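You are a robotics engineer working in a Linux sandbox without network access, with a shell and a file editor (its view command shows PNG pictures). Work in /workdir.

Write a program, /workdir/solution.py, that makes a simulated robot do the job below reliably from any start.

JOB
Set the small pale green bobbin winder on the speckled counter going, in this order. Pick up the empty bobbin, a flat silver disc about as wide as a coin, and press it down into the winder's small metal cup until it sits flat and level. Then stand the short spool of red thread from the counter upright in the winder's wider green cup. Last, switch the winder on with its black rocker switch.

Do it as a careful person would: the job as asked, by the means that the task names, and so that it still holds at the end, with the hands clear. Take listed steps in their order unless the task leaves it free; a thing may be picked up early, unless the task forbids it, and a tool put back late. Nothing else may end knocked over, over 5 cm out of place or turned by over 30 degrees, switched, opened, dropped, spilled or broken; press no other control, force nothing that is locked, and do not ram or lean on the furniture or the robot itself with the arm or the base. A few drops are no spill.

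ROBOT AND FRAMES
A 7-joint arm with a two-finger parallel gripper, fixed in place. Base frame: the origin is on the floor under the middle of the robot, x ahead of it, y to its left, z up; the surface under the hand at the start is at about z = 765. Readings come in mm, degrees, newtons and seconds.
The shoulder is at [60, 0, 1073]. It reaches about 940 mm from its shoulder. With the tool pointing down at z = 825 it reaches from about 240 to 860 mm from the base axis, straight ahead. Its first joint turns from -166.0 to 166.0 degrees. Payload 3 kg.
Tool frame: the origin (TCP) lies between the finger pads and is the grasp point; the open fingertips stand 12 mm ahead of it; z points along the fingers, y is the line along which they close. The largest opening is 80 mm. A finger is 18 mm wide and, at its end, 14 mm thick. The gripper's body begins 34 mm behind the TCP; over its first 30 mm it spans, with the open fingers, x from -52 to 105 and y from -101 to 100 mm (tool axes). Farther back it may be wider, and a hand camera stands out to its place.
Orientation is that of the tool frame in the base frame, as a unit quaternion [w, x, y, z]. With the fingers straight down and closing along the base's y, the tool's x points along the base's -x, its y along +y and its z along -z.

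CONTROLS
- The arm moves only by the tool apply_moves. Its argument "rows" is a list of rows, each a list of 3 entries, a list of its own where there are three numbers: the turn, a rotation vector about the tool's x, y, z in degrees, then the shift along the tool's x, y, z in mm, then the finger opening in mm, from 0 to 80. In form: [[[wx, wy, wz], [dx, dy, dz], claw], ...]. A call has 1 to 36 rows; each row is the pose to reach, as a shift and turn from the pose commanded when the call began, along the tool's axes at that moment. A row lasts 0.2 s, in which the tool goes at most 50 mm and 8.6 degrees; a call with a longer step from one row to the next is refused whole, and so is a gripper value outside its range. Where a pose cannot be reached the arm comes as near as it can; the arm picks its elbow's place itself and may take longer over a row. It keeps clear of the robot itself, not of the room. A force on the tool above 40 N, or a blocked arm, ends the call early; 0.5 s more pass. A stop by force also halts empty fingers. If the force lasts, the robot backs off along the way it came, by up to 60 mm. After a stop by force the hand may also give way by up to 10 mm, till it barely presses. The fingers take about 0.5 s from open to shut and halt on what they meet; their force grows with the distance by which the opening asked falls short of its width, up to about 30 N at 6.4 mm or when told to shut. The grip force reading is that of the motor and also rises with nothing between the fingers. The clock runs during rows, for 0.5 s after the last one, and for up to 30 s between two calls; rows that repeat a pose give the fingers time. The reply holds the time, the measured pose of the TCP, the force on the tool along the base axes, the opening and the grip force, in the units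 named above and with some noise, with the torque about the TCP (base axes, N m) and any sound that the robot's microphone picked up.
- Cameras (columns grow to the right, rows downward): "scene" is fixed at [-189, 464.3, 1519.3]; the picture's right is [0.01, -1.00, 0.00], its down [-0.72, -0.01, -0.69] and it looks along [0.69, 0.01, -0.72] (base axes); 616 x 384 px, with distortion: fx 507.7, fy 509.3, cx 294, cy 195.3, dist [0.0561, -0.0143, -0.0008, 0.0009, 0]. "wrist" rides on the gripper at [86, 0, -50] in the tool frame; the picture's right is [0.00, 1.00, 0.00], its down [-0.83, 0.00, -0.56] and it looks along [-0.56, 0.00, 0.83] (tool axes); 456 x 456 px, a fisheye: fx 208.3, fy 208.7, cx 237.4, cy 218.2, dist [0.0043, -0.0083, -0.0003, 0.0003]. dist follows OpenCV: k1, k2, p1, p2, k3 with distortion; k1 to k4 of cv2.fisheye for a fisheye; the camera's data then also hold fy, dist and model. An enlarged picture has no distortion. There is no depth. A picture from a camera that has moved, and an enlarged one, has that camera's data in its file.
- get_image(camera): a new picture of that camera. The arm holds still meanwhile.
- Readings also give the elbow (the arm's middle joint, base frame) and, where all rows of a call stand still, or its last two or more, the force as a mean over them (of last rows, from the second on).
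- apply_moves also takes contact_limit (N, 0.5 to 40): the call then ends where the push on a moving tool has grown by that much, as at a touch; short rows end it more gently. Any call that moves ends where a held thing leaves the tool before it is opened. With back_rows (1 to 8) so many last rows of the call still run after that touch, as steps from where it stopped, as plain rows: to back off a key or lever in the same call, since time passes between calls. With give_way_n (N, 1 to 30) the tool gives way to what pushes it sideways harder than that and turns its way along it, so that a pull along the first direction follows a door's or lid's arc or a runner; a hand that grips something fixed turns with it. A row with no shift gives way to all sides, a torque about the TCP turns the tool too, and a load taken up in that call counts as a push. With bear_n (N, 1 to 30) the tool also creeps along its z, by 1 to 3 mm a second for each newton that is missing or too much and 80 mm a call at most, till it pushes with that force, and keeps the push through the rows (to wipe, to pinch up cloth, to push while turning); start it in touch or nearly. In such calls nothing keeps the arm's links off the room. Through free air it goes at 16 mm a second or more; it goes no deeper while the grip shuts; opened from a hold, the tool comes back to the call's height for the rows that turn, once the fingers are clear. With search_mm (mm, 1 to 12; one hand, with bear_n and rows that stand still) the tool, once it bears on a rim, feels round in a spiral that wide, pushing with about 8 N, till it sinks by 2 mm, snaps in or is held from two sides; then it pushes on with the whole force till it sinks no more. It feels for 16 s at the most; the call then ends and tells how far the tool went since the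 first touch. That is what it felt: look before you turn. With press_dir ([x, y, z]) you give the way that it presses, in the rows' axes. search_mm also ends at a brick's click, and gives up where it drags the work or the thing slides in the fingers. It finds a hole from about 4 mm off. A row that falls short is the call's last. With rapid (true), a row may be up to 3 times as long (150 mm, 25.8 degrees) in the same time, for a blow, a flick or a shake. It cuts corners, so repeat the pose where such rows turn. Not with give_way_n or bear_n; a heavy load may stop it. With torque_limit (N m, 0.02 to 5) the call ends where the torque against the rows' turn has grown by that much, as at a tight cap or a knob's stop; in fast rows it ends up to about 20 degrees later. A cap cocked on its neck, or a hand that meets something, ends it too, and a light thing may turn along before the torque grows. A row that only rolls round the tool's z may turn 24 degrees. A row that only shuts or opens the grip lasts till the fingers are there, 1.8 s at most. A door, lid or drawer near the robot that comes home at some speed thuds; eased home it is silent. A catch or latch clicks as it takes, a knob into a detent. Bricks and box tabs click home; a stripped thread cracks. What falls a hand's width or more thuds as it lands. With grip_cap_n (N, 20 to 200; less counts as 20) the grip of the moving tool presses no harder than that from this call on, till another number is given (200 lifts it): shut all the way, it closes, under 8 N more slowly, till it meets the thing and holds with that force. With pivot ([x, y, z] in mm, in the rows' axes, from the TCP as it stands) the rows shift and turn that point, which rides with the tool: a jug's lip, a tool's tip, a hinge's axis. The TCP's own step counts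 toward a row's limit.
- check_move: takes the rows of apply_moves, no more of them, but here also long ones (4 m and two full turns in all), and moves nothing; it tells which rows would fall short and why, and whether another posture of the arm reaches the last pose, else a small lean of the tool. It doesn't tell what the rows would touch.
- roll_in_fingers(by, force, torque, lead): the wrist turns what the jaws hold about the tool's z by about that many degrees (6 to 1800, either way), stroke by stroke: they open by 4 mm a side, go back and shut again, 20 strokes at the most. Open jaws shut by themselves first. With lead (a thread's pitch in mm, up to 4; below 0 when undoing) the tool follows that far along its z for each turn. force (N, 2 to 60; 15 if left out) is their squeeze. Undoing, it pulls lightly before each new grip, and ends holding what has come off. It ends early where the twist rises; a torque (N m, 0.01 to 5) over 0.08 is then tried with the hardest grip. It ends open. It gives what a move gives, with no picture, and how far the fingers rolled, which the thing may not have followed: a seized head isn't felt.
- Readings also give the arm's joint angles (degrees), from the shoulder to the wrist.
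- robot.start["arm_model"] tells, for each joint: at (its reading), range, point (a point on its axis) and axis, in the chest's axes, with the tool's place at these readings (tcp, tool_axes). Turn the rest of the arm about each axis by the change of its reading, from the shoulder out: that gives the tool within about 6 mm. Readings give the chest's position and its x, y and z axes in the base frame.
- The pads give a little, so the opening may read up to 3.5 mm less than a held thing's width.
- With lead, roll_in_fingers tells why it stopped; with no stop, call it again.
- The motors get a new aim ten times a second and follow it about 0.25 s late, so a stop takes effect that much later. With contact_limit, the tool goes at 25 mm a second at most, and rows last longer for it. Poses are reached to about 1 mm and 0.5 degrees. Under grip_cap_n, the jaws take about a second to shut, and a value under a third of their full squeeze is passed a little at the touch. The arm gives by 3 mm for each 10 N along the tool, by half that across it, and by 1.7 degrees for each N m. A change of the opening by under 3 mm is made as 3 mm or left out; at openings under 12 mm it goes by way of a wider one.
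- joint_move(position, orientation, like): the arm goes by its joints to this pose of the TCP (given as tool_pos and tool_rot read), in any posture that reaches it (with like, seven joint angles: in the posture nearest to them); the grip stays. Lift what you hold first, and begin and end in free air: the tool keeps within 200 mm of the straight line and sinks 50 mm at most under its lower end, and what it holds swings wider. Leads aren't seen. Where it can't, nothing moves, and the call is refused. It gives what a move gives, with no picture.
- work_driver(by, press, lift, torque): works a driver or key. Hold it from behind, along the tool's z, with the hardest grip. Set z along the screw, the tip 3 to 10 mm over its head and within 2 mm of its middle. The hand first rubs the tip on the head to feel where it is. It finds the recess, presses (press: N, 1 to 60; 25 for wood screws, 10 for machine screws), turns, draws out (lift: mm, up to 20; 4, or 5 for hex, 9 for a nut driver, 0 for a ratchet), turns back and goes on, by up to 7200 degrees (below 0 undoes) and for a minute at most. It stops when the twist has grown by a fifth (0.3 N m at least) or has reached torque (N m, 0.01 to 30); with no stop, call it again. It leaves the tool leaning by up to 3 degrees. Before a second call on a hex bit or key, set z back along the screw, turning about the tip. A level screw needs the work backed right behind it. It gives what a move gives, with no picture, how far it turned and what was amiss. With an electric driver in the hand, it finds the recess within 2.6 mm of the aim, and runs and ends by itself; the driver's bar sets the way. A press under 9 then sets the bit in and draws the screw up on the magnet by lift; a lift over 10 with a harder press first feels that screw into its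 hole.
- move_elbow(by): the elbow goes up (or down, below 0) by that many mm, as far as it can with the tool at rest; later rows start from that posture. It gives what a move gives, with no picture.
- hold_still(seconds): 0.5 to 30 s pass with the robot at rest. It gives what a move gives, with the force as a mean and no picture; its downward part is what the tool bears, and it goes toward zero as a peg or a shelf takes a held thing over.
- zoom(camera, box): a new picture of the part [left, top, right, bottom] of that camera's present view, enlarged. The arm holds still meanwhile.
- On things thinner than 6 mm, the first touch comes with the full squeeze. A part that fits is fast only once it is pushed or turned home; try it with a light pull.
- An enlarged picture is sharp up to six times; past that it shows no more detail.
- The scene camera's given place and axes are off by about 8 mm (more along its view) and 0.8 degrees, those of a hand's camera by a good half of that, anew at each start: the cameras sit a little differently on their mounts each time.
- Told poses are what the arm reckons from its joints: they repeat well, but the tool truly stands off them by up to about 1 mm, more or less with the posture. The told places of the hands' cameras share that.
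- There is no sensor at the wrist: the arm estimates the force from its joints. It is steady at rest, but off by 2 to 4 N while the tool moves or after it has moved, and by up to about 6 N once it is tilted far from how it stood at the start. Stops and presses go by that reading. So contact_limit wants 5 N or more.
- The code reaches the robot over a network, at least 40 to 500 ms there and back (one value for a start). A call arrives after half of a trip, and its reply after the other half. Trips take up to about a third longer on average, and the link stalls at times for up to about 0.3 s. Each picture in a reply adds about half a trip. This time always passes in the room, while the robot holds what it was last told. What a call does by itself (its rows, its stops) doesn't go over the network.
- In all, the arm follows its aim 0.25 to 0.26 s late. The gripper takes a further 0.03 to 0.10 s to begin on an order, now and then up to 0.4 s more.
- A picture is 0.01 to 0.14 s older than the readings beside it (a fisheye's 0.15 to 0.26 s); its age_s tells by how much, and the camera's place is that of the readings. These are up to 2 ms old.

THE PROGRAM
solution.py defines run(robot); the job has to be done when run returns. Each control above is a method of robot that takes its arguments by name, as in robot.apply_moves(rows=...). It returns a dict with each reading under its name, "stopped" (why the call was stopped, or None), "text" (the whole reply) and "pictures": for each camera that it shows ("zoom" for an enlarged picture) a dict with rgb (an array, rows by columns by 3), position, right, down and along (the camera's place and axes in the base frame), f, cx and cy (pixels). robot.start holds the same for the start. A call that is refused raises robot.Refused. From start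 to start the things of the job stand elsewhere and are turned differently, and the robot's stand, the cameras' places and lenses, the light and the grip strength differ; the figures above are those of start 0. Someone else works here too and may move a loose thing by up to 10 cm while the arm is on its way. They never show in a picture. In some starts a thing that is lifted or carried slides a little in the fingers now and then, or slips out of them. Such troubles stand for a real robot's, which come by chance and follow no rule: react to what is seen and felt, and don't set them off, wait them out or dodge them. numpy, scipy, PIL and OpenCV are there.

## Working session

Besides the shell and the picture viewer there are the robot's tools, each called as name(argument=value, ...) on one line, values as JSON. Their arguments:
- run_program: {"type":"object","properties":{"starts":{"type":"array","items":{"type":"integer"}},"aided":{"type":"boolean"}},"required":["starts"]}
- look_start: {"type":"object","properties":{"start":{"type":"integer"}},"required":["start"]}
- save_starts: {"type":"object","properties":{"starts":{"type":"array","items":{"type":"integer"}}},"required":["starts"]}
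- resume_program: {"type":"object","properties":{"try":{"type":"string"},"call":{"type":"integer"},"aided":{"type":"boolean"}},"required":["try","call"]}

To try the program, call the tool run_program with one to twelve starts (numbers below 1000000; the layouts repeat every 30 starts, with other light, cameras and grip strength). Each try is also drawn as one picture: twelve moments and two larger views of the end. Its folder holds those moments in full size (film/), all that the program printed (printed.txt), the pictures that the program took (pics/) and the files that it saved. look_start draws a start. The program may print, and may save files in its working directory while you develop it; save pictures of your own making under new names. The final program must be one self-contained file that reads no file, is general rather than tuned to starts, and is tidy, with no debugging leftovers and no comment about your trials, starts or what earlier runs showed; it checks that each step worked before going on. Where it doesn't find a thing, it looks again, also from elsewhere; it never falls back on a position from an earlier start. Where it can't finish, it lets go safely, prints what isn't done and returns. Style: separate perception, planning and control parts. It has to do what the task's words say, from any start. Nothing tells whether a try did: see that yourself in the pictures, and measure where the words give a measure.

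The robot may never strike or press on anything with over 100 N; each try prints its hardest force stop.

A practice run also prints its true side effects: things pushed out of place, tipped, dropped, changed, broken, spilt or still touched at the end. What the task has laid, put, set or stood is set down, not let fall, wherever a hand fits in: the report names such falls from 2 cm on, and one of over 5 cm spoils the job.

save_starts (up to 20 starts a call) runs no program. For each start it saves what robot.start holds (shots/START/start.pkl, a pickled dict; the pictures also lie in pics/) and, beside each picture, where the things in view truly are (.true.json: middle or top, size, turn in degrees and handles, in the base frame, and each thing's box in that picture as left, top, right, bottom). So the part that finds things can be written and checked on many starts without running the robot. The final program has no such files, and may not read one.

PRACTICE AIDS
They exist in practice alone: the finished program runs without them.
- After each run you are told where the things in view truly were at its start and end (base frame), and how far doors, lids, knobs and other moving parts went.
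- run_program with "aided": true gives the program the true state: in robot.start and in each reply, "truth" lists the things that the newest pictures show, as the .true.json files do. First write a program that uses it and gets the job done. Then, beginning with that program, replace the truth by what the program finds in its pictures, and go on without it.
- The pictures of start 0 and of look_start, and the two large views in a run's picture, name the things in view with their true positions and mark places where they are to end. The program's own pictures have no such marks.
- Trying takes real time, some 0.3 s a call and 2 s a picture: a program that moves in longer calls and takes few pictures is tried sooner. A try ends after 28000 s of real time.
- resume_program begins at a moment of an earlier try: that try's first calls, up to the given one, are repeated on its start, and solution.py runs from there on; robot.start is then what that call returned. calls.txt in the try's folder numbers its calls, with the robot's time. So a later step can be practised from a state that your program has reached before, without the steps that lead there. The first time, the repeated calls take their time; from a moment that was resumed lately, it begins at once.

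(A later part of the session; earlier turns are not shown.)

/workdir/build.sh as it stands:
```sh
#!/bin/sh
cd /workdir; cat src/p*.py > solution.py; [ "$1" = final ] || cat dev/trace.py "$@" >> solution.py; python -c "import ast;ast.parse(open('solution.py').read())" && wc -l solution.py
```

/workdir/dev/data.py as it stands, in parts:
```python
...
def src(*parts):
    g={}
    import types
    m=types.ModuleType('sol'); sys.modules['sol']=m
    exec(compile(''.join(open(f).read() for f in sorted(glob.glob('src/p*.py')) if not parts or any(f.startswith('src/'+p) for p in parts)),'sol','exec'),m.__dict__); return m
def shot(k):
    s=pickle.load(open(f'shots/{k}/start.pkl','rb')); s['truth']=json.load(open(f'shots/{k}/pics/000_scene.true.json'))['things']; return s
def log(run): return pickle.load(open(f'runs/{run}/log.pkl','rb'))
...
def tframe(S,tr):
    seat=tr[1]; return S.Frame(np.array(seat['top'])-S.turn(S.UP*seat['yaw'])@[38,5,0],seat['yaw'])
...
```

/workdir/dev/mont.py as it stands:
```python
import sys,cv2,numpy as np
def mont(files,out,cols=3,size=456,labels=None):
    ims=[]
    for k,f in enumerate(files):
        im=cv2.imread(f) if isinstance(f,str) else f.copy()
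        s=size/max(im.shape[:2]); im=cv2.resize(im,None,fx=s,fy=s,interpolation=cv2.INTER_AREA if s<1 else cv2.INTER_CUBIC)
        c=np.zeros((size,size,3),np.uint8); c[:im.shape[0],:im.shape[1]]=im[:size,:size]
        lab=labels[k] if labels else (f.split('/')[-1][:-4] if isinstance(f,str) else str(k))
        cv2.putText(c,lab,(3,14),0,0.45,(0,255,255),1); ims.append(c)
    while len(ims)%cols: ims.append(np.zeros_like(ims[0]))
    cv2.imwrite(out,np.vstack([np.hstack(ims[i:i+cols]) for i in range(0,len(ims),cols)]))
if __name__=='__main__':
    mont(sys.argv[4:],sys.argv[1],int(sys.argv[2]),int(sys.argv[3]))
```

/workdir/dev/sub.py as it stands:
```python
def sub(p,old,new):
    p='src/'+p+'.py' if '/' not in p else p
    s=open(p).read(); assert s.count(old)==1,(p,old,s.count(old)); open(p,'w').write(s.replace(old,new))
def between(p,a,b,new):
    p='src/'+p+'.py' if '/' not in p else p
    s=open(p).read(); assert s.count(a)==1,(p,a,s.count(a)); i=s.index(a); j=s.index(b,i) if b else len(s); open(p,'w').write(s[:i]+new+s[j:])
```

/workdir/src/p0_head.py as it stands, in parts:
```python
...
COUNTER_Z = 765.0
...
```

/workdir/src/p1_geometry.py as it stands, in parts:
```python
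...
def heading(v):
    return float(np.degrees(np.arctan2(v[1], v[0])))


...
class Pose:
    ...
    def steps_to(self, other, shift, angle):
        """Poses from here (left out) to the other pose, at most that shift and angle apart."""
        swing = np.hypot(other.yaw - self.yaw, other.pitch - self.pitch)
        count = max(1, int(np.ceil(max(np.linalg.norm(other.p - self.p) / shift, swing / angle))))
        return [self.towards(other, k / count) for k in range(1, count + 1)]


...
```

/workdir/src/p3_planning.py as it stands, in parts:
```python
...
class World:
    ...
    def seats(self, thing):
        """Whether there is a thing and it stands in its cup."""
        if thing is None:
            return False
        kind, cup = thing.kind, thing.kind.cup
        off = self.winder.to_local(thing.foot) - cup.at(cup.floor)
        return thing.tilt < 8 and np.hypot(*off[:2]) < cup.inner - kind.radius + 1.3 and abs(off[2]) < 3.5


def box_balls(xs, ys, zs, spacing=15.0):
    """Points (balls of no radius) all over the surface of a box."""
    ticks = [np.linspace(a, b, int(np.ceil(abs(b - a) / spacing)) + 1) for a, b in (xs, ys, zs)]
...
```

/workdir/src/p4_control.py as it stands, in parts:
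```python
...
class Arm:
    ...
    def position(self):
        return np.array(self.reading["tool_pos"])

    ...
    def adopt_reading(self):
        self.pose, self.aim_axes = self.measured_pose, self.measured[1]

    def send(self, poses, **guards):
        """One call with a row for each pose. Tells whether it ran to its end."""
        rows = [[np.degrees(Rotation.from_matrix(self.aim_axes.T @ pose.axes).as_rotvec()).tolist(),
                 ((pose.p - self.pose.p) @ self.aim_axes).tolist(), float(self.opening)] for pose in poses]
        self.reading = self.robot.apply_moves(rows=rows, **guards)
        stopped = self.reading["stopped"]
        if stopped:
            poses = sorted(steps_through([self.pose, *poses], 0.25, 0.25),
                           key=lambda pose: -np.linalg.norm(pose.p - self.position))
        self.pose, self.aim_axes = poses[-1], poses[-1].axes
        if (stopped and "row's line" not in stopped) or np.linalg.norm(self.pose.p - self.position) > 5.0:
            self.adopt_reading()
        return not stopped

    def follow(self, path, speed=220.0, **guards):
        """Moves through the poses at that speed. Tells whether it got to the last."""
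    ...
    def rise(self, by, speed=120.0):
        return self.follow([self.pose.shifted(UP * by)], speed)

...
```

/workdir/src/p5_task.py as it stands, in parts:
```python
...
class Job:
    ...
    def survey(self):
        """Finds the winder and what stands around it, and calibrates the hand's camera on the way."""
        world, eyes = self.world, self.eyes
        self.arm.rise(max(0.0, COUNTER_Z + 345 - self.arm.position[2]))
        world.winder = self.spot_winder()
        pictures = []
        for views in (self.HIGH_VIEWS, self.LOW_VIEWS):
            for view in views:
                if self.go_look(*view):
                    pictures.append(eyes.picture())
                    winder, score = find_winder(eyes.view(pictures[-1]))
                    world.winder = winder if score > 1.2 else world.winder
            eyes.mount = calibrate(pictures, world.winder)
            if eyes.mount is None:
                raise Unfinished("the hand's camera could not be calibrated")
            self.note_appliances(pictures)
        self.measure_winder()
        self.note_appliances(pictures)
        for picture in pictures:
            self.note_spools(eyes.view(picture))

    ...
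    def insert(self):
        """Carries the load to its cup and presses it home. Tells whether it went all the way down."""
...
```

```bash
cd /workdir && cat src/p2a_view.py src/p2b_find.py src/p2d_eyes.py
```

```text
# ======================================================================================================
# Perception: cameras
# ======================================================================================================

class View:
    """One picture with its camera's geometry.

    mount corrects the camera's given place: three shifts and three turns in its own axes. cast is its tint of grey.
    """

    def __init__(self, picture, mount=(0.0,) * 6, cast=(0.0, 0.0)):
        axes = Rotation.from_matrix(np.column_stack([picture[k] for k in ("right", "down", "along")])).as_matrix()
        self.rgb, self.cast = picture["rgb"], cast
        self.eye, self.axes = picture["position"] + axes @ mount[:3], axes @ turn(mount[3:])
        self.focal = np.array([picture["f"], picture.get("fy", picture["f"])])
        self.middle = np.array([picture["cx"], picture["cy"]])
        self.size = np.array(self.rgb.shape[1::-1])
        self.fisheye = picture.get("model") == "fisheye"
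        self.lens = np.asarray(picture.get("dist", (0.0, 0.0)))[:4 if self.fisheye else 2]

    def stretch(self, radius):
        return np.polyval([*self.lens[::-1], 1.0], radius ** 2)

    def project(self, points):
        local = (points - self.eye) @ self.axes
        off = np.hypot(local[..., 0], local[..., 1]) + 1e-9
        radius = np.arctan2(off, local[..., 2])
        if not self.fisheye:
            radius = np.tan(np.minimum(radius, 1.05))
        return local[..., :2] * (radius * self.stretch(radius) / off)[..., None] * self.focal + self.middle

    def rays(self, pixels):
        flat = (np.asarray(pixels, float) - self.middle) / self.focal
        radius = seen = np.linalg.norm(flat, axis=-1, keepdims=True) + 1e-9
        for _ in range(4):
            radius = seen / self.stretch(radius)
        angle = radius if self.fisheye else np.arctan(radius)
        return np.concatenate([flat * np.sin(angle) / seen, np.cos(angle)], axis=-1) @ self.axes.T

    def on_level(self, pixels, z):
        rays = self.rays(pixels)
        return self.eye + rays * ((z - self.eye[2]) / np.minimum(rays[..., 2:], -1e-3))

    def scale(self, point):
        """Pixels for each mm at that point."""
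        return self.focal[0] / np.linalg.norm(point - self.eye)

    def shows(self, points, border=0.0):
        pixels = self.project(points)
        inside = np.all((pixels >= border) & (pixels <= self.size - 1 - border), axis=-1)
        return inside & (np.linalg.norm(pixels - self.middle, axis=-1) < 222 - border) if self.fisheye else inside

    def sample(self, image, points):
        """The values of an image that matches this picture, where the points appear."""
        pixels = self.project(points).astype(np.float32)
        rows = pixels.reshape(-1, pixels.shape[-2], 2)
        values = np.concatenate([cv2.remap(image, rows[k:k + 30000], None, cv2.INTER_LINEAR)
                                 for k in range(0, len(rows), 30000)])
        return values.reshape(pixels.shape[:-1] + image.shape[2:])

    @cached_property
    def tint(self):
        """Red and blue against green on a log scale, with the camera's cast taken out."""
        logs = np.log(cv2.GaussianBlur(self.rgb.astype(np.float32), (0, 0), 0.7) + 4.0)
        return logs[..., ::2] - logs[..., 1:2] - np.float32(self.cast)

    def grey(self):
        """The tint of the picture's grey and white things."""
        brightest = self.rgb.max(axis=2)
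        return np.median(self.tint[(brightest > 60) & (brightest < 245) & (abs(self.tint).max(axis=2) < 0.25)], axis=0)

    def likeness(self, colour):
        """From 0 to 1, how much each pixel has the colour, given as (tint, tolerance of the hue)."""
        tint, tolerance = np.float32(colour[0]), colour[1]
        along, across = self.tint @ tint / (tint @ tint), self.tint @ (tint[::-1] * (1, -1)) / (tint @ tint)
        pure = np.clip(3.0 - 2.0 * abs(across) / (tolerance * np.maximum(along, 0.3)), 0, 1)
        return (np.clip((along - 0.3) / 0.3, 0, 1) * pure * (self.rgb.max(axis=2) > 22)).astype(np.float32)

    def blobs(self, colour, z):
        """Patches of the colour as (middle, area in mm2), as if they lay level at that height; the largest first."""
        count, _, stats, middles = cv2.connectedComponentsWithStats(np.uint8(self.likeness(colour) > 0.5))
        found = []
        for pixels, middle in zip(stats[1:, cv2.CC_STAT_AREA], middles[1:]):
            if pixels >= 4 and self.rays(middle)[2] < -0.25:
                point, right, down = self.on_level(middle + np.array([(0, 0), (1, 0), (0, 1)]), z)
                found.append((point, pixels * abs(np.cross(right - point, down - point)[2])))
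        return sorted(found, key=lambda blob: -blob[1])


# ======================================================================================================
# Perception: things
# ======================================================================================================

PALE_GREEN, RED, TEAL = ((-0.10, -0.22), 0.4), ((0.62, -0.05), 0.3), ((-0.55, 0.02), 0.15)
PINK, ORANGE = ((0.44, 0.14), 0.2), ((0.45, -0.42), 0.3)


def climb(score, start, steps):
    """The parameters near the start with the highest score, and that score."""
    start, steps = np.asarray(start, float), np.asarray(steps, float)
    result = minimize(lambda x: -score(start + x * steps), np.zeros(len(start)), method="Nelder-Mead",
                      options={"initial_simplex": np.eye(len(start) + 1, len(start), -1), "xatol": 0.02, "fatol": 1e-3})
    return start + result.x * steps, -float(result.fun)


def find_winder(view):
    """The winder's frame and a score (a good one is over 1.3), by its green outline, its rocker and its metal cup."""
    green = cv2.GaussianBlur(view.likeness(PALE_GREEN), (0, 0), 1.0)
    sides = np.linspace(-0.8, 0.8, 5)
    edge = np.vstack([lattice(sides, (-1, 1)), lattice((-1, 1), sides)])
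    outlines = [np.column_stack([edge * (WINDER_HALF + grow), np.full(20, z)]) for grow in (-7, 5) for z in (12, 38)]
    marks = [lattice((-4, 4), np.linspace(-34, -16, 5), (52,)), circles(METAL_CUP.at(49), UP, [(0, 9)], 10)[0]]
    model = np.vstack(outlines + marks)

    def score(places):
        cos, sin = np.cos(np.radians(places[:, 2:])), np.sin(np.radians(places[:, 2:]))
        x, y, z = model.T
        points = np.stack([places[:, :1] + cos * x - sin * y, places[:, 1:2] + sin * x + cos * y,
                           COUNTER_Z + z + 0 * cos], axis=-1)
        seen = view.sample(green, points).reshape(-1, 5, 20)
        inside, outside = seen[:, :2].min(axis=1).mean(axis=1), seen[:, 2:4].min(axis=1).mean(axis=1)
        return (inside - outside) * (2.0 - seen[:, 4].mean(axis=1))

    best = (None, 0.0)
    for middle, _ in [blob for blob in view.blobs(PALE_GREEN, COUNTER_Z + 32) if 3000 < blob[1] < 45000][:4]:
        places = lattice(middle[0] + around(28, 4), middle[1] + around(28, 4), heading(middle) - 90 + around(78, 6))
        place, value = climb(lambda place: score(place[None])[0], places[score(places).argmax()], (3, 3, 4))
        best = max(best, (Frame(place, place[2]), value), key=lambda found: found[1])
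    return best


class Edges:
    """Scores how well circles in space lie on the sharp edges of a picture, whatever their contrast."""

    def __init__(self, view, blur=1.4):
        logs = np.log(view.rgb.astype(np.float32) + 12.0)
        crisp = cv2.GaussianBlur(logs, (0, 0), blur) - cv2.GaussianBlur(logs, (0, 0), 2 * blur)
        gx, gy = cv2.Sobel(crisp, -1, 1, 0), cv2.Sobel(crisp, -1, 0, 1)
        xx, yy, xy = (gx * gx).sum(axis=2), (gy * gy).sum(axis=2), (gx * gy).sum(axis=2)
        floor = 4.0 * np.median((xx + yy)[view.rgb.max(axis=2) > 15]) + 1e-6
        self.view, self.field = view, np.dstack([yy - xx, -2 * xy]) / (xx + yy + floor)[..., None]

    def fit(self, centres, axes, rings, count=40):
        """For each centre and axis, the sum over the rings of the share that runs along an edge.

        The first ring is the rim of a solid disc: what it hides of lower rings doesn't count.
        """
        scores, eye, (top, radius) = [], self.view.eye, rings[0]
        lower = np.array([z < top for z, _ in rings])
        for k in range(0, len(centres), 4000):
            centre, axis = centres[k:k + 4000], axes if axes.ndim == 1 else axes[k:k + 4000]
            points = circles(centre, axis, rings, count)
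            pixels = self.view.project(points).astype(np.float32)
            tx, ty = np.moveaxis(np.roll(pixels, 1, axis=2) - np.roll(pixels, -1, axis=2), -1, 0)
            field = cv2.remap(self.field, pixels.reshape(len(pixels), -1, 2), None, cv2.INTER_LINEAR).reshape(pixels.shape)
            along = (field[..., 0] * (tx * tx - ty * ty) + field[..., 1] * 2 * tx * ty) / (tx * tx + ty * ty + 1e-9)
            disc, rays, normal = (centre + top * axis - eye)[:, None, None], points[:, lower] - eye, axis[..., None, None, :]
            crossing = rays * (disc * normal).sum(axis=3, keepdims=True) / (rays * normal).sum(axis=3, keepdims=True)
            along[:, lower] *= np.linalg.norm(crossing - disc, axis=3) > radius + 0.5
            scores.append(along.mean(axis=2).sum(axis=1))
        return np.concatenate(scores)


def find_level(view, rings, near, reach):
    """The place at the height of near, within reach of it, where level rings fit best, and its score."""
    step = max(1.5 / view.scale(near), reach / 40)
    places = near + lattice(around(reach, step), around(reach, step), (0,))
    rough = places[Edges(view, max(1.4, 0.9 * step * view.scale(near))).fit(places, UP, rings).argmax()]
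    edges = Edges(view)
    places = rough + lattice(around(step, step / 4), around(step, step / 4), (0,))
    rough = places[edges.fit(places, UP, rings).argmax()]
    place, score = climb(lambda xy: edges.fit(at_height(xy, near[2])[None], UP, rings, 80)[0], rough[:2], (0.3, 0.3))
    return at_height(place, near[2]), score


def calibrate(pictures, bench):
    """The correction of the hand camera's mount that makes the counter's speckles agree between the pictures."""
    xs, ys, half = np.arange(-170.0, 190.0), np.arange(-410.0, 150.0), 16
    grid = bench.to_base(lattice(xs, ys, (0,))).reshape(len(xs), len(ys), 3)
    beside_winder = (abs(xs)[:, None] > 80) | (abs(ys) > 70)

    def speckles(view):
        logs = np.log(view.sample(view.rgb, grid).mean(axis=2, dtype=np.float32) + 5.0)
        usable = view.shows(grid, 15) & (view.project(grid)[..., 1] < view.middle[1] + 47) & beside_winder
        usable &= unit(view.eye - grid)[..., 2] > 0.6
        return (cv2.GaussianBlur(logs, (0, 0), 1.2) - cv2.GaussianBlur(logs, (0, 0), 5),
                cv2.erode(np.uint8(usable), np.ones((2 * half + 3,) * 2), borderValue=0))

    def matches(views, reach):
        maps, wide, found = [speckles(view) for view in views], half + reach, []
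        spots = lattice(range(wide, len(xs) - wide, 22), range(wide, len(ys) - wide, 22)).astype(int)
        for a, b in itertools.combinations(range(len(views)), 2):
            for i, j in spots[(maps[a][1] & maps[b][1])[tuple(spots.T)] > 0]:
                likeness = cv2.matchTemplate(maps[b][0][i - wide:i + wide + 1, j - wide:j + wide + 1],
                                             maps[a][0][i - half:i + half + 1, j - half:j + half + 1], cv2.TM_CCOEFF_NORMED)
                peak = np.array(np.unravel_index(likeness.argmax(), likeness.shape))
                if likeness.max() > 0.8 and 0 < peak.min() and peak.max() < 2 * reach:
                    top = likeness[peak[0] - 1:peak[0] + 2, peak[1] - 1:peak[1] + 2]
                    twist = (top[2, 2] + top[0, 0] - top[0, 2] - top[2, 0]) / 4
                    bend = [[top[0, 1] + top[2, 1] - 2 * top[1, 1], twist], [twist, top[1, 0] + top[1, 2] - 2 * top[1, 1]]]
                    shift = peak - reach - np.linalg.solve(bend, [(top[2, 1] - top[0, 1]) / 2, (top[1, 2] - top[1, 0]) / 2])
                    found.append((a, *views[a].project(grid[i, j]),
                                  b, *views[b].project(grid[i, j] + bench.axes[:, :2] @ shift)))
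        return np.reshape(found, (-1, 2, 3))

    def mismatch(mount, pairs):
        points = np.zeros(pairs.shape)
        for k, picture in enumerate(pictures):
            mine = pairs[..., 0] == k
            points[mine] = View(picture, mount).on_level(pairs[mine, 1:], COUNTER_Z)
        return np.r_[(points[:, 0, :2] - points[:, 1, :2]).ravel(), 0.01 * mount]

    mount = np.zeros(6)
    for reach in (22, 3):
        pairs = matches([View(picture, mount) for picture in pictures], reach)
        result = least_squares(mismatch, mount, loss="soft_l1", f_scale=0.3, args=(pairs,))
        mount = result.x
    return mount if len(pairs) >= 30 and np.median(abs(result.fun)) < 0.6 else None


class Eyes:
    """Takes pictures and finds the things in them."""

    def __init__(self, robot, arm):
        self.robot, self.arm, self.mount, self.hints = robot, arm, np.zeros(6), []
        self.first, self.first_tool = robot.start["pictures"], arm.measured
        self.casts = {camera: View(picture).grey() for camera, picture in self.first.items()}

    def view(self, picture, camera="wrist"):
        return View(picture, self.mount if camera == "wrist" else np.zeros(6), self.casts[camera])

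    def picture(self, camera="wrist"):
        return self.robot.get_image(camera=camera)["pictures"][camera]

    def look(self, camera="wrist"):
        return self.view(self.picture(camera), camera)

    def lens(self, camera):
        """The camera's geometry as it stands now."""
        picture = dict(self.first[camera])
        if camera == "wrist":
            (p0, axes0), (p, axes) = self.first_tool, self.arm.measured
            picture.update({key: axes @ axes0.T @ picture[key] for key in ("right", "down", "along")})
            picture["position"] = p + axes @ axes0.T @ (picture["position"] - p0)
        return self.view(picture, camera)

    def close_up(self, point, radius, camera="wrist"):
        """An enlarged view of the space within that radius of the point, or None if the camera doesn't see it."""
        lens = self.lens(camera)
        if not lens.shows(point, 6):
            return None
        half = np.clip(radius * lens.scale(point), lens.size[1] / 14, lens.size[1] / 3) * lens.size / lens.size[1]
        middle = np.clip(lens.project(point), half, lens.size - half)
        box = [int(round(x)) for x in (*(middle - half), *(middle + half))]
        return self.view(self.robot.zoom(camera=camera, box=box)["pictures"]["zoom"], camera)

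    def rough_winder(self, camera):
        """The winder's frame to a few cm, or None."""
        winder, score = find_winder(self.look(camera))
        view = self.close_up(winder.to_base((0, 0, 30)), 125, camera) if score > 0.5 else None
        if view is not None:
            winder, score = max((winder, score), find_winder(view), key=lambda found: found[1])
        return winder if score > 1.0 else None

    def exact_winder(self):
        """The winder's frame from its two cups, or None."""
        rough, score = find_winder(self.look())
        view = self.close_up(rough.to_base((0, 0, 50)), 78) if score > 0.9 else None
        if view is None:
            return None
        metal, green = (find_cup(view, rough, cup, 10) for cup in (METAL_CUP, GREEN_CUP))
        span = METAL_CUP.at(0) - GREEN_CUP.at(0)
        if metal is None or green is None or abs(apart(metal, green) - np.linalg.norm(span)) > 2.0:
            return None
        yaw = heading(metal - green) - heading(span)
        return Frame((metal + green - turn(UP * yaw) @ (METAL_CUP.at(0) + GREEN_CUP.at(0))) / 2, yaw)

    def cup(self, winder, cup):
        view = self.close_up(winder.to_base(cup.at(cup.rim)), 34)
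        return view and find_cup(view, winder, cup, 6)

    def standing_spools(self, view, world):
        """The spools that a wide view shows standing on the counter."""
        for kind, colour in ((SPOOL, RED), (TEAL_SPOOL, TEAL)):
            fits = [Thread(view, place, colour).standing() for place in self.spool_candidates(view, world, colour)]
            centre, axis, overlap = max(fits, key=lambda fit: fit[2], default=(None, None, 0.0))
            if overlap > 0.55:
                yield Thing(kind, centre, axis)

    @staticmethod
    def spool_candidates(view, world, colour=RED):
        places = []
        for place, area in view.blobs(colour, COUNTER_Z + 25):
            if 40 < area < 3500 and world.in_work_area(place) and all(apart(place, other) > 45 for other in places):
                places.append(place)
        return places[:4]

    def inspect(self, kind, near, world, reach=9):
        """A close look for the thing at a place."""
        view = self.close_up(near, 48 if kind is SPOOL else 23 + reach)
        if view is None:
            return None
        if kind is BOBBIN:
            bobbin = resting_bobbin(view, at_height(near, world.support(near)), reach)
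            return bobbin if bobbin and world.sight_gap(bobbin.centre, view.eye) > -4 else None
        top = world.winder.to_base(kind.cup.at(kind.cup.floor + kind.height))
        former_axis = world.things[kind].axis if kind in world.things else UP
        spool = (apart(near, top) < 25 and spool_in_cup(view, top)) or resting_spool(view, near, former_axis)
        if spool and apart(spool.centre, near) > 15:
            view = self.close_up(spool.centre, 48)
            spool = view and resting_spool(view, spool.centre, former_axis)
        return spool

    def tiles(self, world, middle, reach):
        """Enlarged views that cover that reach round a place, each with the centres that a bobbin could have in it.

        The metal cup is left out: from the side, the light on its empty floor looks like a bobbin.
        """
        count = int(np.ceil(reach / max(0.32 * (self.lens("wrist").eye[2] - COUNTER_Z), 65.0)))
        ticks, half = (np.arange(count) * 2 + 1 - count) * reach / count, reach / count + 4
        for offset in lattice(ticks, ticks, (0,)):
            centres = middle + (offset + lattice(around(half, 1.1), around(half, 1.1), (0,))) @ world.winder.axes.T
            centres[:, 2] = world.support(centres) + BOBBIN.height / 2
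            centres = centres[world.in_work_area(centres) & ~world.at_cup(METAL_CUP, centres)]
            view = self.close_up(centres.mean(axis=0), half + 22) if len(centres) > 500 else None
            shown = centres[view.shows(centres, 5 * view.scale(centres[0]))] if view else []
            if len(shown):
                yield view, shown

    def scan(self, kind, world, middle, reach):
        """Looks for the thing within that reach of a place. Notes what might be a tumbled bobbin, for a nearer look."""
        if kind is SPOOL:
            places = [place for place in self.spool_candidates(self.look(), world) if apart(place, middle) < reach * 1.5]
        else:
            spots = []
            for view, centres in self.tiles(world, middle, reach):
                spots += [spot for spot in round_spots(view, centres) if world.sight_gap(spot[1], view.eye) > -4]
                self.hints += [spot for spot in sharp_spots(view, centres[::3])
                               if world.sight_gap(spot[1], view.eye) > 5 and world.in_work_area(spot[1], 35)]
            places = [place for _, place in sorted(spots, key=lambda spot: -spot[0])[:4]]
        return next(filter(None, (self.inspect(kind, place, world) for place in places)), None)

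    def take_hints(self):
        """The places that scans have noted; first those on which most views agree."""
        hints, self.hints = self.hints, []
        scores = np.array([sum(score for score, other in hints if apart(place, other) < 12) for _, place in hints])
        return [place for _, place in peaks(np.array([place for _, place in hints]), scores, 0.3)]

    def load(self, expected):
        """The load as it now sits in the fingers, in the tool's frame, or None."""
        pose = self.arm.measured_pose
        thing = expected.carried_by(pose)
        view = self.close_up(thing.centre, expected.kind.height / 2 + 22)
        thing = view and held_thing(view, pose, thing)
        return thing and thing.seen_from(pose)

    def lamp(self, winder):
        view = self.close_up(winder.to_base(LAMP), 40)
        return view is not None and lamp_is_lit(view, winder)
```

```bash
cd /workdir && python dev/calls.py 025_start125 0 7 2>&1 | cut -c1-400 | head -60; cat dev/calls.py; python - <<'E'
import sys; sys.path.insert(0,'dev')
from data import *
S=src('p0','p1')
rows=[]
for k in range(90):
    s=shot(k); F=tframe(S,s['truth'])
    p=np.array(s['tool_pos']); rows.append((S.heading(p-[60,0,0]),np.hypot(p[0]-60,p[1]),k,np.round(s['joint angles']),p[2].round(),s['pictures']['scene']['position']))
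for r in sorted(rows,key=lambda r:-r[0])[:22]: print(round(r[0]),round(r[1]),*r[2:])
print('small radius')
for r in sorted(rows,key=lambda r:r[1])[:10]: print(round(r[0]),round(r[1]),*r[2:])
E
```

```text
0 start [-143. -548.  412.] 79.9 [0.0, 0.0, 0.0] (array([ -93., -211.,    6.]), array([38.,  5., 46.]))
1 apply_moves [-143. -548.  412.] 79.9 [0.1, 0.1, -0.1] (array([ -93., -211.,    6.]), array([38.,  5., 46.]))
4 apply_moves [-108. -495.  398.] 79.9 [0.3, 0.9, -0.5] (array([ -93., -211.,    6.]), array([38.,  5., 46.]))
5 apply_moves [ -92. -468.  393.] 79.9 [-0.2, 0.4, 1.2] (array([ -93., -211.,    6.]), array([38.,  5., 46.]))
6 apply_moves [ -92. -468.  393.] 79.9 [-0.6, 0.7, 1.3] (array([ -93., -211.,    6.]), array([38.,  5., 46.]))
import sys; sys.path.insert(0,'dev')
from data import *
S=src('p0','p1'); L=log(sys.argv[1]); F=tframe(S,L[0][2]['truth']); idx=[]
for i in range(int(sys.argv[2]),int(sys.argv[3])):
    n,k,r,t=L[i]; tr=r.get('truth')
    if 'tool_pos' in r: print(i,n,F.to_local(np.array(r['tool_pos'])).round(),r['gripper_width'],r['force'],tr and (F.to_local(np.array(tr[0]['centre'])).round(),F.to_local(np.array(tr[1]['top'])).round()))
    if r.get('pictures'): idx.append(i)
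idx=idx[:8]; mont([pic(L[i][2])['rgb'][...,::-1].copy() for i in idx],'m0.png',4,320,['%d %s'%(i,L[i][3].split('/')[-1]) for i in idx])
116 508 13 [ 96.  -8.  19. 123.   3.  65. 113.] 1102.0 [ 514.   -52.1 1460.6]
113 482 81 [ 96. -14.  16. 127.   4.  67. 110.] 1116.0 [ 481.   -74.9 1425.6]
112 473 50 [ 96. -14.  15. 130.   4.  64. 109.] 1094.0 [ 423.8  -46.7 1430.4]
112 505 43 [ 82.  -9.  29. 126.   5.  61. 108.] 1078.0 [ 413.8  -66.4 1455.1]
107 499 10 [ 51. -18.  50. 120.  14.  72.  95.] 1140.0 [ 460.1 -234.  1451. ]
106 498 55 [ 59. -13.  44. 126.  10.  64.  98.] 1093.0 [ 496.9 -206.9 1603.5]
106 475 30 [ 62. -19.  40. 127.  13.  68.  96.] 1118.0 [ 562.5  100.3 1517.4]
104 496 78 [ 67. -14.  34. 118.   8.  74.  98.] 1165.0 [ 531.9   92.4 1613.7]
103 470 8 [ 52. -23.  46. 128.  17.  70.  89.] 1120.0 [ 433.6  -16.7 1674.1]
103 486 88 [ 38. -23.  59. 129.  21.  65.  86.] 1082.0 [ 797.7  131.1 1548.2]
102 467 11 [ 51. -24.  43. 122.  17.  77.  88.] 1169.0 [ 485.1 -112.3 1362.4]
101 421 62 [ 59. -28.  39. 141.  19.  63.  85.] 1071.0 [ 874.   221.2 1439. ]
101 501 9 [ 56. -12.  42. 125.   9.  64.  94.] 1094.0 [ 464.4  124.2 1560.8]
99 462 19 [ 50. -23.  45. 131.  17.  67.  85.] 1100.0 [ 871.1  214.7 1365.3]
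98 416 79 [ 59. -30.  36. 140.  18.  66.  83.] 1092.0 [ 765.1  225.  1515.4]
96 531 69 [ 48.  -8.  45. 111.   6.  75.  91.] 1167.0 [ 477.8   55.6 1505.3]
95 546 20 [ 78.  -3.  17. 108.   1.  75.  95.] 1166.0 [ 729.9  446.6 1525. ]
95 413 46 [ 64. -29.  27. 136.  13.  72.  83.] 1132.0 [ 708.6  213.9 1624.8]
94 381 15 [ 68. -33.  24. 147.  14.  64.  82.] 1076.0 [ 857.9  260.2 1526.6]
89 389 48 [ 69. -32.  17. 141.  10.  70.  81.] 1119.0 [ 756.9  305.8 1603.8]
85 366 21 [ 74. -35.  10. 145.   6.  70.  80.] 1116.0 [  -8.1 1036.8 1526.3]
83 468 35 [ 72. -16.  10. 128.   3.  68.  81.] 1124.0 [ 801.3  175.7 1356.8]
small radius
26 321 14 [ 59. -49. -28. 153. -22.  73.  46.] 1090.0 [ 685.9 -257.8 1384.7]
30 327 65 [ 24. -43.   4. 142.   3.  81.  27.] 1173.0 [-146.2  790.8 1590.7]
-27 346 4 [-25. -38.  -2. 150.  -1.  69. -26.] 1102.0 [  23.8  575.1 1427.7]
-10 349 63 [ -9. -37.  -1. 151.  -1.  65.  -9.] 1083.0 [ -84.1  502.3 1548.1]
35 350 27 [ 39. -38.  -3. 144.  -2.  74.  37.] 1142.0 [ 471.1 -645.4 1867.8]
13 352 45 [ 12. -37.   1. 149.   1.  68.  12.] 1103.0 [-409.2  246.2 1443. ]
19 354 56 [ 17. -37.   2. 146.   1.  70.  18.] 1119.0 [ -73.8  575.6 1657.1]
19 354 31 [ 15. -38.   4. 140.   2.  78.  17.] 1166.0 [ 832.8  -78.4 1551.8]
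35 355 59 [ 30. -37.   4. 141.   2.  77.  33.] 1160.0 [-203.9  607.5 1606. ]
-33 356 37 [-29. -37.  -4. 144.  -2.  72. -31.] 1132.0 [ 488.  -559.8 1525.8]
```

```bash
cd /workdir && python - <<'E'
import sys; sys.path.insert(0,'dev')
from data import *
S=src('p0','p1')
L=log('025_start125')
for i in (0,1,4,5,6):
    n,k,r,t=L[i]
    print(i,n,len(k.get('rows',[])),r['tool_pos'],r['tool_rot'],r['joint angles'],r['elbow'])
    if i==4:
        for row in k['rows'][:4]+k['rows'][-1:]: print(np.round(row[0],1),np.round(row[1],1))
print(L[4][2]['text'])
print(L[0][2]['arm_model'])
E
```

```text
0 start 0 [-142.0, 370.3, 1177.4] [0.0, 0.0, 1.0, 0.001] [56.0, -41.5, 47.2, 126.9, 29.3, 84.8, 92.1] [-84.1, -104.8, 1347.2]
1 apply_moves 2 [-142.0, 370.3, 1177.4] [0.0, 0.0, 1.0, 0.001] [56.0, -41.5, 47.2, 126.9, 29.3, 84.8, 92.1] [-84.1, -104.8, 1347.2]
4 apply_moves 9 [-79.6, 383.7, 1163.2] [-0.02, -0.086, 0.996, -0.003] [6.1, -87.7, 48.6, 125.2, 62.9, 122.8, 42.8] [-258.0, 28.0, 1139.9]
[ 0.1  1.3 -6.5] [-41.6   9.1   9. ]
[  0.3   2.7 -13.1] [-83.3  18.2  18.1]
[  0.7   4.  -19.6] [-124.9   27.3   27.1]
[  1.2   5.3 -26.2] [-166.6   36.4   36.1]
[  4.3   9.4 -48.8] [-311.    67.9   67.4]
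5 apply_moves 18 [-49.1, 391.7, 1157.8] [-0.016, -0.215, 0.977, -0.003] [-5.8, -96.5, 45.0, 124.7, 67.2, 131.6, 19.2] [-252.9, 90.9, 1095.1]
6 apply_moves 18 [-49.1, 391.7, 1157.8] [-0.016, -0.215, 0.977, -0.003] [-5.8, -96.5, 45.0, 124.7, 67.2, 131.6, 19.2] [-252.9, 90.9, 1095.1]
time_s: 4.2
tool_pos: [-79.6, 383.7, 1163.2]
tool_rot: [-0.02, -0.086, 0.996, -0.003]
force: [0.3, 0.9, -0.5]
wrist_torque: [-0.16, -0.04, 0.1]
gripper_width: 79.9
finger_force: 0.0
joint angles: [6.1, -87.7, 48.6, 125.2, 62.9, 122.8, 42.8]
elbow: [-258.0, 28.0, 1139.9]
out of reach, approached as far as the arm can: row 2 (row 2: the arm would meet the robot's body; short by 22.0 mm and 3.0 degrees)
joints allow a turn about the tool's z of: [80.0, 0.0]
chest position: [0.0, 0.0, 1072.9]
chest axes: [[1.0, 0.0, 0.0], [0.0, 1.0, 0.0], [0.0, 0.0, 1.0]]
{'at': [56.0, -41.54, 47.22, 126.86, 29.29, 84.81, 92.13], 'range': [[-164.0, 164.0], [-99.0, 99.0], [-164.0, 164.0], [6.0, 174.0], [-164.0, 164.0], [-33.0, 179.0], [-209.0, 119.0]], 'point': [[60.0, 0.0, 0.0], [60.0, 0.0, 0.0], [-57.2, -173.7, 236.5], [-83.9, -105.1, 273.7], [-138.6, 282.0, 311.4], [-138.6, 282.0, 311.4], [-142.0, 370.1, 204.5]], 'axis': [[0.0, 0.0, 1.0], [-0.829, 0.5592, 0.0], [-0.3708, -0.5498, 0.7485], [-0.8703, -0.0756, -0.4867], [-0.0369, 0.9954, -0.0886], [-0.9993, -0.037, 0.0007], [-0.0008, 0.0018, -1.0]], 'slides': [False, False, False, False, False, False, False], 'tcp': [-142.0, 370.3, 104.5], 'tool_axes': [[-1.0, 0.0001, 0.0008], [0.0001, 1.0, 0.0018], [-0.0008, 0.0018, -1.0]]}
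```

```bash
cd /workdir && ls runs/025_start125 runs/025_start125/film runs/025_start125/pics; ls runs | tail -40
```

```text
runs/025_start125:
calls.txt
film
film.png
log.pkl
mount.npy
pics
printed.txt
solution.py
trace.txt

runs/025_start125/film:
00_0s.png
01_0s.png
02_1s.png
03_1s.png
04_1s.png
05_1s.png
06_6s.png
07_6s.png
08_6s.png
09_6s.png
10_8s.png
11_8s.png

runs/025_start125/pics:
000_scene.json
000_scene.png
000_wrist.json
000_wrist.png
002_scene.json
002_scene.png
003_zoom.json
003_zoom.png
014_start102
014_start106
014_start90
014_start94
015_start108
015_start111
015_start115
015_start94
016_start115
017_start91
017_start92
017_start93
017_start95
018_start94
019_start94
020_start91
020_start93
020_start95
021_start13
021_start17
021_start7
021_start9
022_start19
022_start22
022_start7
022_start9
023_start23
023_start24
023_start25
023_start9
024_start26
024_start27
024_start28
024_start29
025_start120
025_start121
025_start122
025_start123
025_start124
025_start125
```

View /workdir/runs/025_start125/film.png

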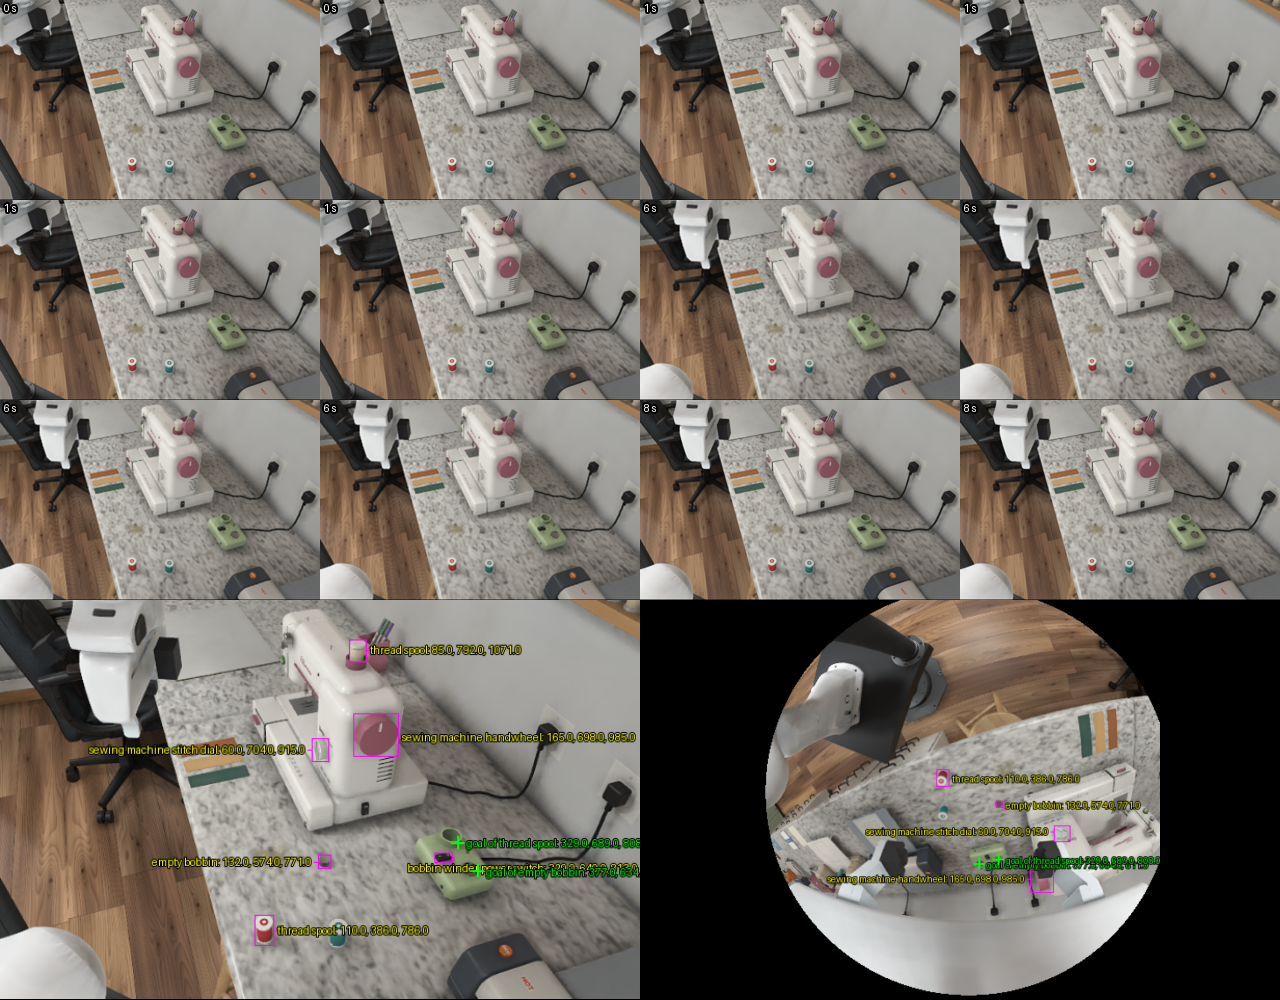

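```bash
cd /workdir && python - <<'E'
import sys; sys.path.insert(0,'dev')
from sub import *
sub('p4_control','''        self.pose, self.aim_axes = poses[-1], poses[-1].axes
        if (stopped and "row's line" not in stopped) or np.linalg.norm(self.pose.p - self.position) > 5.0:
            self.adopt_reading()
        return not stopped
''','''        self.pose, self.aim_axes = poses[-1], poses[-1].axes
        short = len(self.pose.steps_to(self.measured_pose, 5.0, 5.0)) > 1
        if short or (stopped and "row's line" not in stopped):
            self.adopt_reading()
        return not (stopped or short)
''')
sub('p4_control','''                return False
        return np.linalg.norm(path[-1].p - self.position) < 5.0
''','''                return False
        return True

    def raise_elbow(self):
        """Takes the elbow as high as it goes, where it is farthest from the robot's stand."""
        self.reading = self.robot.move_elbow(by=200)
        self.adopt_reading()
''')
sub('p5_task','''        self.arm.rise(max(0.0, COUNTER_Z + 345 - self.arm.position[2]))
''','''        self.arm.raise_elbow()
        self.arm.rise(max(0.0, COUNTER_Z + 345 - self.arm.position[2]))
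''')
E
./build.sh
```

```text
1676 solution.py
```

run_program(starts=[125,73], aided=true)

```text
start 125: the program ran to its end; ended at 9 s after 7 calls; force stops 0; side effects: none; picture: runs/026_start125/film.png
truly, at the start (base frame, mm): empty bobbin middle [132.0, 574.0, 771.0], turned 61.0 degrees; bobbin winder bobbin seat top [377.0, 634.0, 811.0], turned -45.0 degrees; thread spool middle [110.0, 386.0, 786.0], turned 120.0 degrees; bobbin winder spool holder top [329.0, 689.0, 808.0], turned -45.0 degrees; bobbin winder power switch middle [329.0, 640.0, 813.0], turned to -7.0 degrees (shut -7.0, open 7.0)
truly, at the end (base frame, mm): empty bobbin middle [132.0, 574.0, 771.0], turned 61.0 degrees; bobbin winder bobbin seat top [377.0, 634.0, 811.0], turned -45.0 degrees; thread spool middle [110.0, 386.0, 786.0], turned 120.0 degrees; bobbin winder spool holder top [329.0, 689.0, 808.0], turned -45.0 degrees; bobbin winder power switch middle [329.0, 640.0, 813.0], turned to -7.0 degrees (shut -7.0, open 7.0); sewing machine stitch dial middle [60.0, 704.0, 915.0], turned to 0.0 degrees (shut 0.0, open 70.0); sewing machine handwheel middle [165.0, 698.0, 985.0], turned to 0.0 degrees (shut 0.0, open 360.0); thread spool middle [85.0, 792.0, 1071.0], turned 45.0 degrees
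truly, parts that move: bobbin winder power switch turns from -7 (shut) to 7 (open) degrees: -7 at the start, -7 to -7 on the way, -7 at the end; sewing machine stitch dial turns from 0 (shut) to 70 (open) degrees: 0 at the start, 0 to 0 on the way, 0 at the end; sewing machine handwheel turns from 0 (shut) to 360 (open) degrees: 0 at the start, 0 to 0 on the way, 0 at the end
Stopped because the hand's camera could not be calibrated. Not done: seat the bobbin in the metal cup; stand the red spool in the green cup; switch the winder on.

start 73: the program ran to its end; ended at 166 s after 118 calls; force stops 0; side effects: none; picture: runs/026_start73/film.png
truly, at the start (base frame, mm): empty bobbin middle [45.0, 608.0, 771.0], turned 79.0 degrees; bobbin winder bobbin seat top [483.0, 670.0, 811.0], turned -45.0 degrees; thread spool middle [93.0, 544.0, 786.0], turned -37.0 degrees; bobbin winder spool holder top [435.0, 725.0, 808.0], turned -45.0 degrees; bobbin winder power switch middle [435.0, 675.0, 813.0], turned to -7.0 degrees (shut -7.0, open 7.0); thread spool middle [325.0, 467.0, 786.0], turned 45.0 degrees
truly, at the end (base frame, mm): empty bobbin middle [483.0, 669.0, 817.0], turned -41.0 degrees; bobbin winder bobbin seat top [483.0, 670.0, 811.0], turned 133.0 degrees; thread spool middle [435.0, 725.0, 829.0], turned 43.0 degrees; bobbin winder spool holder top [435.0, 725.0, 808.0], turned -45.0 degrees; bobbin winder power switch middle [435.0, 675.0, 813.0], turned to 7.0 degrees (shut -7.0, open 7.0); thread spool middle [325.0, 467.0, 786.0], turned 45.0 degrees; sewing machine handwheel middle [271.0, 733.0, 985.0], turned to 0.0 degrees (shut 0.0, open 360.0); sewing machine power switch middle [265.0, 739.0, 805.0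], turned to -7.0 degrees (shut -7.0, open 7.0); bobbin winder spindle cup middle [483.0, 670.0, 811.0], turned to 3777.9 degrees (shut 0.0, open 360.0); bobbin winder middle [453.0, 693.0, 794.0], turned -45.0 degrees; laminator reverse button middle [562.0, 499.0, 858.0], slid to -0.0 (shut 0.0, open 3.0); thread spool middle [191.0, 827.0, 1071.0], turned 45.0 degrees; card in a laminating pouch middle [530.0, 276.0, 795.0], turned -45.0 degrees; sewing machine middle [129.0, 893.0, 915.0], turned -45.0 degrees; laminator middle [651.0, 396.0, 810.0], turned -45.0 degrees; bobbin winder cord middle [602.0, 796.0, 796.0]
truly, parts that move: bobbin winder power switch turns from -7 (shut) to 7 (open) degrees: -7 at the start, -7 to 7 on the way, 7 at the end; sewing machine handwheel turns from 0 (shut) to 360 (open) degrees: 0 at the start, 0 to 0 on the way, 0 at the end; sewing machine stitch dial turns from 0 (shut) to 70 (open) degrees: 0 at the start, 0 to 0 on the way, 0 at the end; laminator reverse button slides from 0 (shut) to 3 (open) mm: -0 at the start, -0 to -0 on the way, -0 at the end; sewing machine power switch turns from -7 (shut) to 7 (open) degrees: -7 at the start, -7 to -7 on the way, -7 at the end; bobbin winder spindle cup turns from 0 (shut) to 360 (open) degrees: 0 at the start, 0 to 3777.9 on the way, 3777.9 at the end; sewing machine bobbin door turns from 0 (shut) to 92 (open) degrees: 0 at the start, 0 to 0 on the way, 0 at the end
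Done: the bobbin and the spool are in their cups and the winder runs.
```

```bash
cd /workdir && cut -c1-260 runs/026_start125/trace.txt; python - <<'E'
import sys; sys.path.insert(0,'dev')
from data import *
L=log('026_start125')
for i,(n,k,r,t) in enumerate(L):
    if 'tool_pos' in r: print(i,n,len(k.get('rows',[])),r['tool_pos'],r['joint angles'],r['elbow'])
print(L[1][2]['text'])
L=log('026_start73')
for i,(n,k,r,t) in enumerate(L[:12]):
    if 'tool_pos' in r: print(i,n,len(k.get('rows',[])),r['tool_pos'],r['joint angles'],r['elbow'])
E
```

```text
  2.0 #4 survey.rough_winder -> frame [-8.9, -13.0, 0.0] 4.0 
  5.1   #5 stop:  [-108.4, -494.5, 398.7] w 79.9 ["out of reach, approached as far as the arm can: row 2 (row 2: the arm would meet the robot's body; short by 22.0 mm and 3.0 degrees)"]
  7.2   #6 stop:  [-92.0, -467.7, 392.9] w 79.9 ["out of reach, approached as far as the arm can: row 3 (row 3: the arm would meet the robot's body; short by 19.0 mm and 9.0 degrees)"]
  8.6   #7 stop:  [-92.2, -467.9, 392.7] w 79.9 ["out of reach, approached as far as the arm can: row 1 (row 1: the arm would meet the robot's body; short by 11.0 mm and 8.0 degrees)"]
  8.6 #7 survey.calibrate -> None 
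0 start 0 [-142.0, 370.3, 1177.4] [56.0, -41.5, 47.2, 126.9, 29.3, 84.8, 92.1] [-84.1, -104.8, 1347.2]
1 move_elbow 0 [-142.0, 370.3, 1177.4] [56.0, -41.5, 47.2, 126.9, 29.3, 84.8, 92.1] [-84.1, -104.8, 1347.2]
2 apply_moves 2 [-142.0, 370.3, 1177.4] [56.0, -41.5, 47.2, 126.9, 29.3, 84.8, 92.1] [-84.1, -104.8, 1347.2]
5 apply_moves 9 [-79.7, 384.3, 1163.7] [6.1, -87.5, 48.7, 125.1, 62.8, 122.7, 43.1] [-257.9, 28.2, 1141.2]
6 apply_moves 18 [-49.2, 391.7, 1157.9] [-5.9, -96.7, 44.8, 124.9, 67.4, 131.8, 19.4] [-252.9, 91.0, 1094.1]
7 apply_moves 18 [-49.5, 391.7, 1157.7] [-5.9, -96.7, 44.8, 124.9, 67.4, 131.7, 19.5] [-252.9, 91.0, 1094.1]
time_s: 1.0
tool_pos: [-142.0, 370.3, 1177.4]
tool_rot: [0.0, 0.0, 1.0, 0.001]
force: [0.0, 0.0, 0.0]
wrist_torque: [0.0, 0.0, 0.0]
gripper_width: 79.9
finger_force: 0.1
joint angles: [56.0, -41.5, 47.2, 126.9, 29.3, 84.8, 92.1]
elbow: [-84.1, -104.8, 1347.2]
out of reach, approached as far as the arm can: row 1
chest position: [-0.1, 0.0, 1072.9]
chest axes: [[1.0, 0.0, 0.0], [0.0, 1.0, 0.0], [0.0, 0.0, 1.0]]
0 start 0 [272.8, 301.0, 1168.4] [71.7, -35.8, -13.4, 137.3, -8.0, 77.9, 62.5] [40.9, -120.0, 1375.9]
1 move_elbow 0 [272.8, 301.0, 1168.4] [71.7, -35.8, -13.4, 137.3, -8.0, 77.9, 62.5] [40.9, -120.0, 1375.9]
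2 apply_moves 2 [272.8, 301.0, 1168.4] [71.7, -35.8, -13.4, 137.3, -8.0, 77.9, 62.5] [40.9, -120.0, 1375.9]
6 apply_moves 7 [280.7, 504.3, 1109.4] [80.3, 4.8, -15.8, 105.3, 5.0, 79.4, 18.7] [100.2, 100.1, 1381.1]
8 apply_moves 13 [297.6, 512.2, 1109.7] [75.7, 1.4, -10.8, 111.0, 0.6, 67.6, -71.2] [97.0, 82.0, 1387.0]
10 apply_moves 13 [317.1, 531.8, 1109.5] [73.1, -3.1, -7.6, 122.4, -10.4, 42.1, -154.2] [89.1, 58.0, 1393.1]
```

```bash
cd /workdir && python - <<'E'
import sys; sys.path.insert(0,'dev')
from data import *
L=log('026_start125'); print(L[0][2]['pictures']['scene']['position'], L[0][2].keys())
print(log('026_start73')[1][2]['text'])
ims=[L[0][2]['pictures']['wrist']['rgb'][...,::-1].copy()]+[shot(k)['pictures']['wrist']['rgb'][...,::-1].copy() for k in (13,10,8,4,14)]
mont(ims,'m0.png',3,456,['125','13','10','8','4','14'])
E
```

```text
[ 381.2  -57.3 1534. ] dict_keys(['stopped', 'text', 'time_s', 'tool_pos', 'tool_rot', 'force', 'wrist_torque', 'gripper_width', 'finger_force', 'joint angles', 'elbow', 'chest position', 'chest axes', 'truth', 'pictures', 'arm_model'])
time_s: 1.0
tool_pos: [272.8, 301.0, 1168.4]
tool_rot: [0.0, 0.0, 1.0, 0.0]
force: [-0.1, -0.3, -0.1]
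wrist_torque: [0.02, -0.02, -0.01]
gripper_width: 79.9
finger_force: 0.1
joint angles: [71.7, -35.8, -13.4, 137.3, -8.0, 77.9, 62.5]
elbow: [40.9, -120.0, 1375.9]
out of reach, approached as far as the arm can: row 1
chest position: [0.1, 0.0, 1073.0]
chest axes: [[1.0, 0.0, 0.0], [0.0, 1.0, 0.0], [0.0, 0.0, 1.0]]
```

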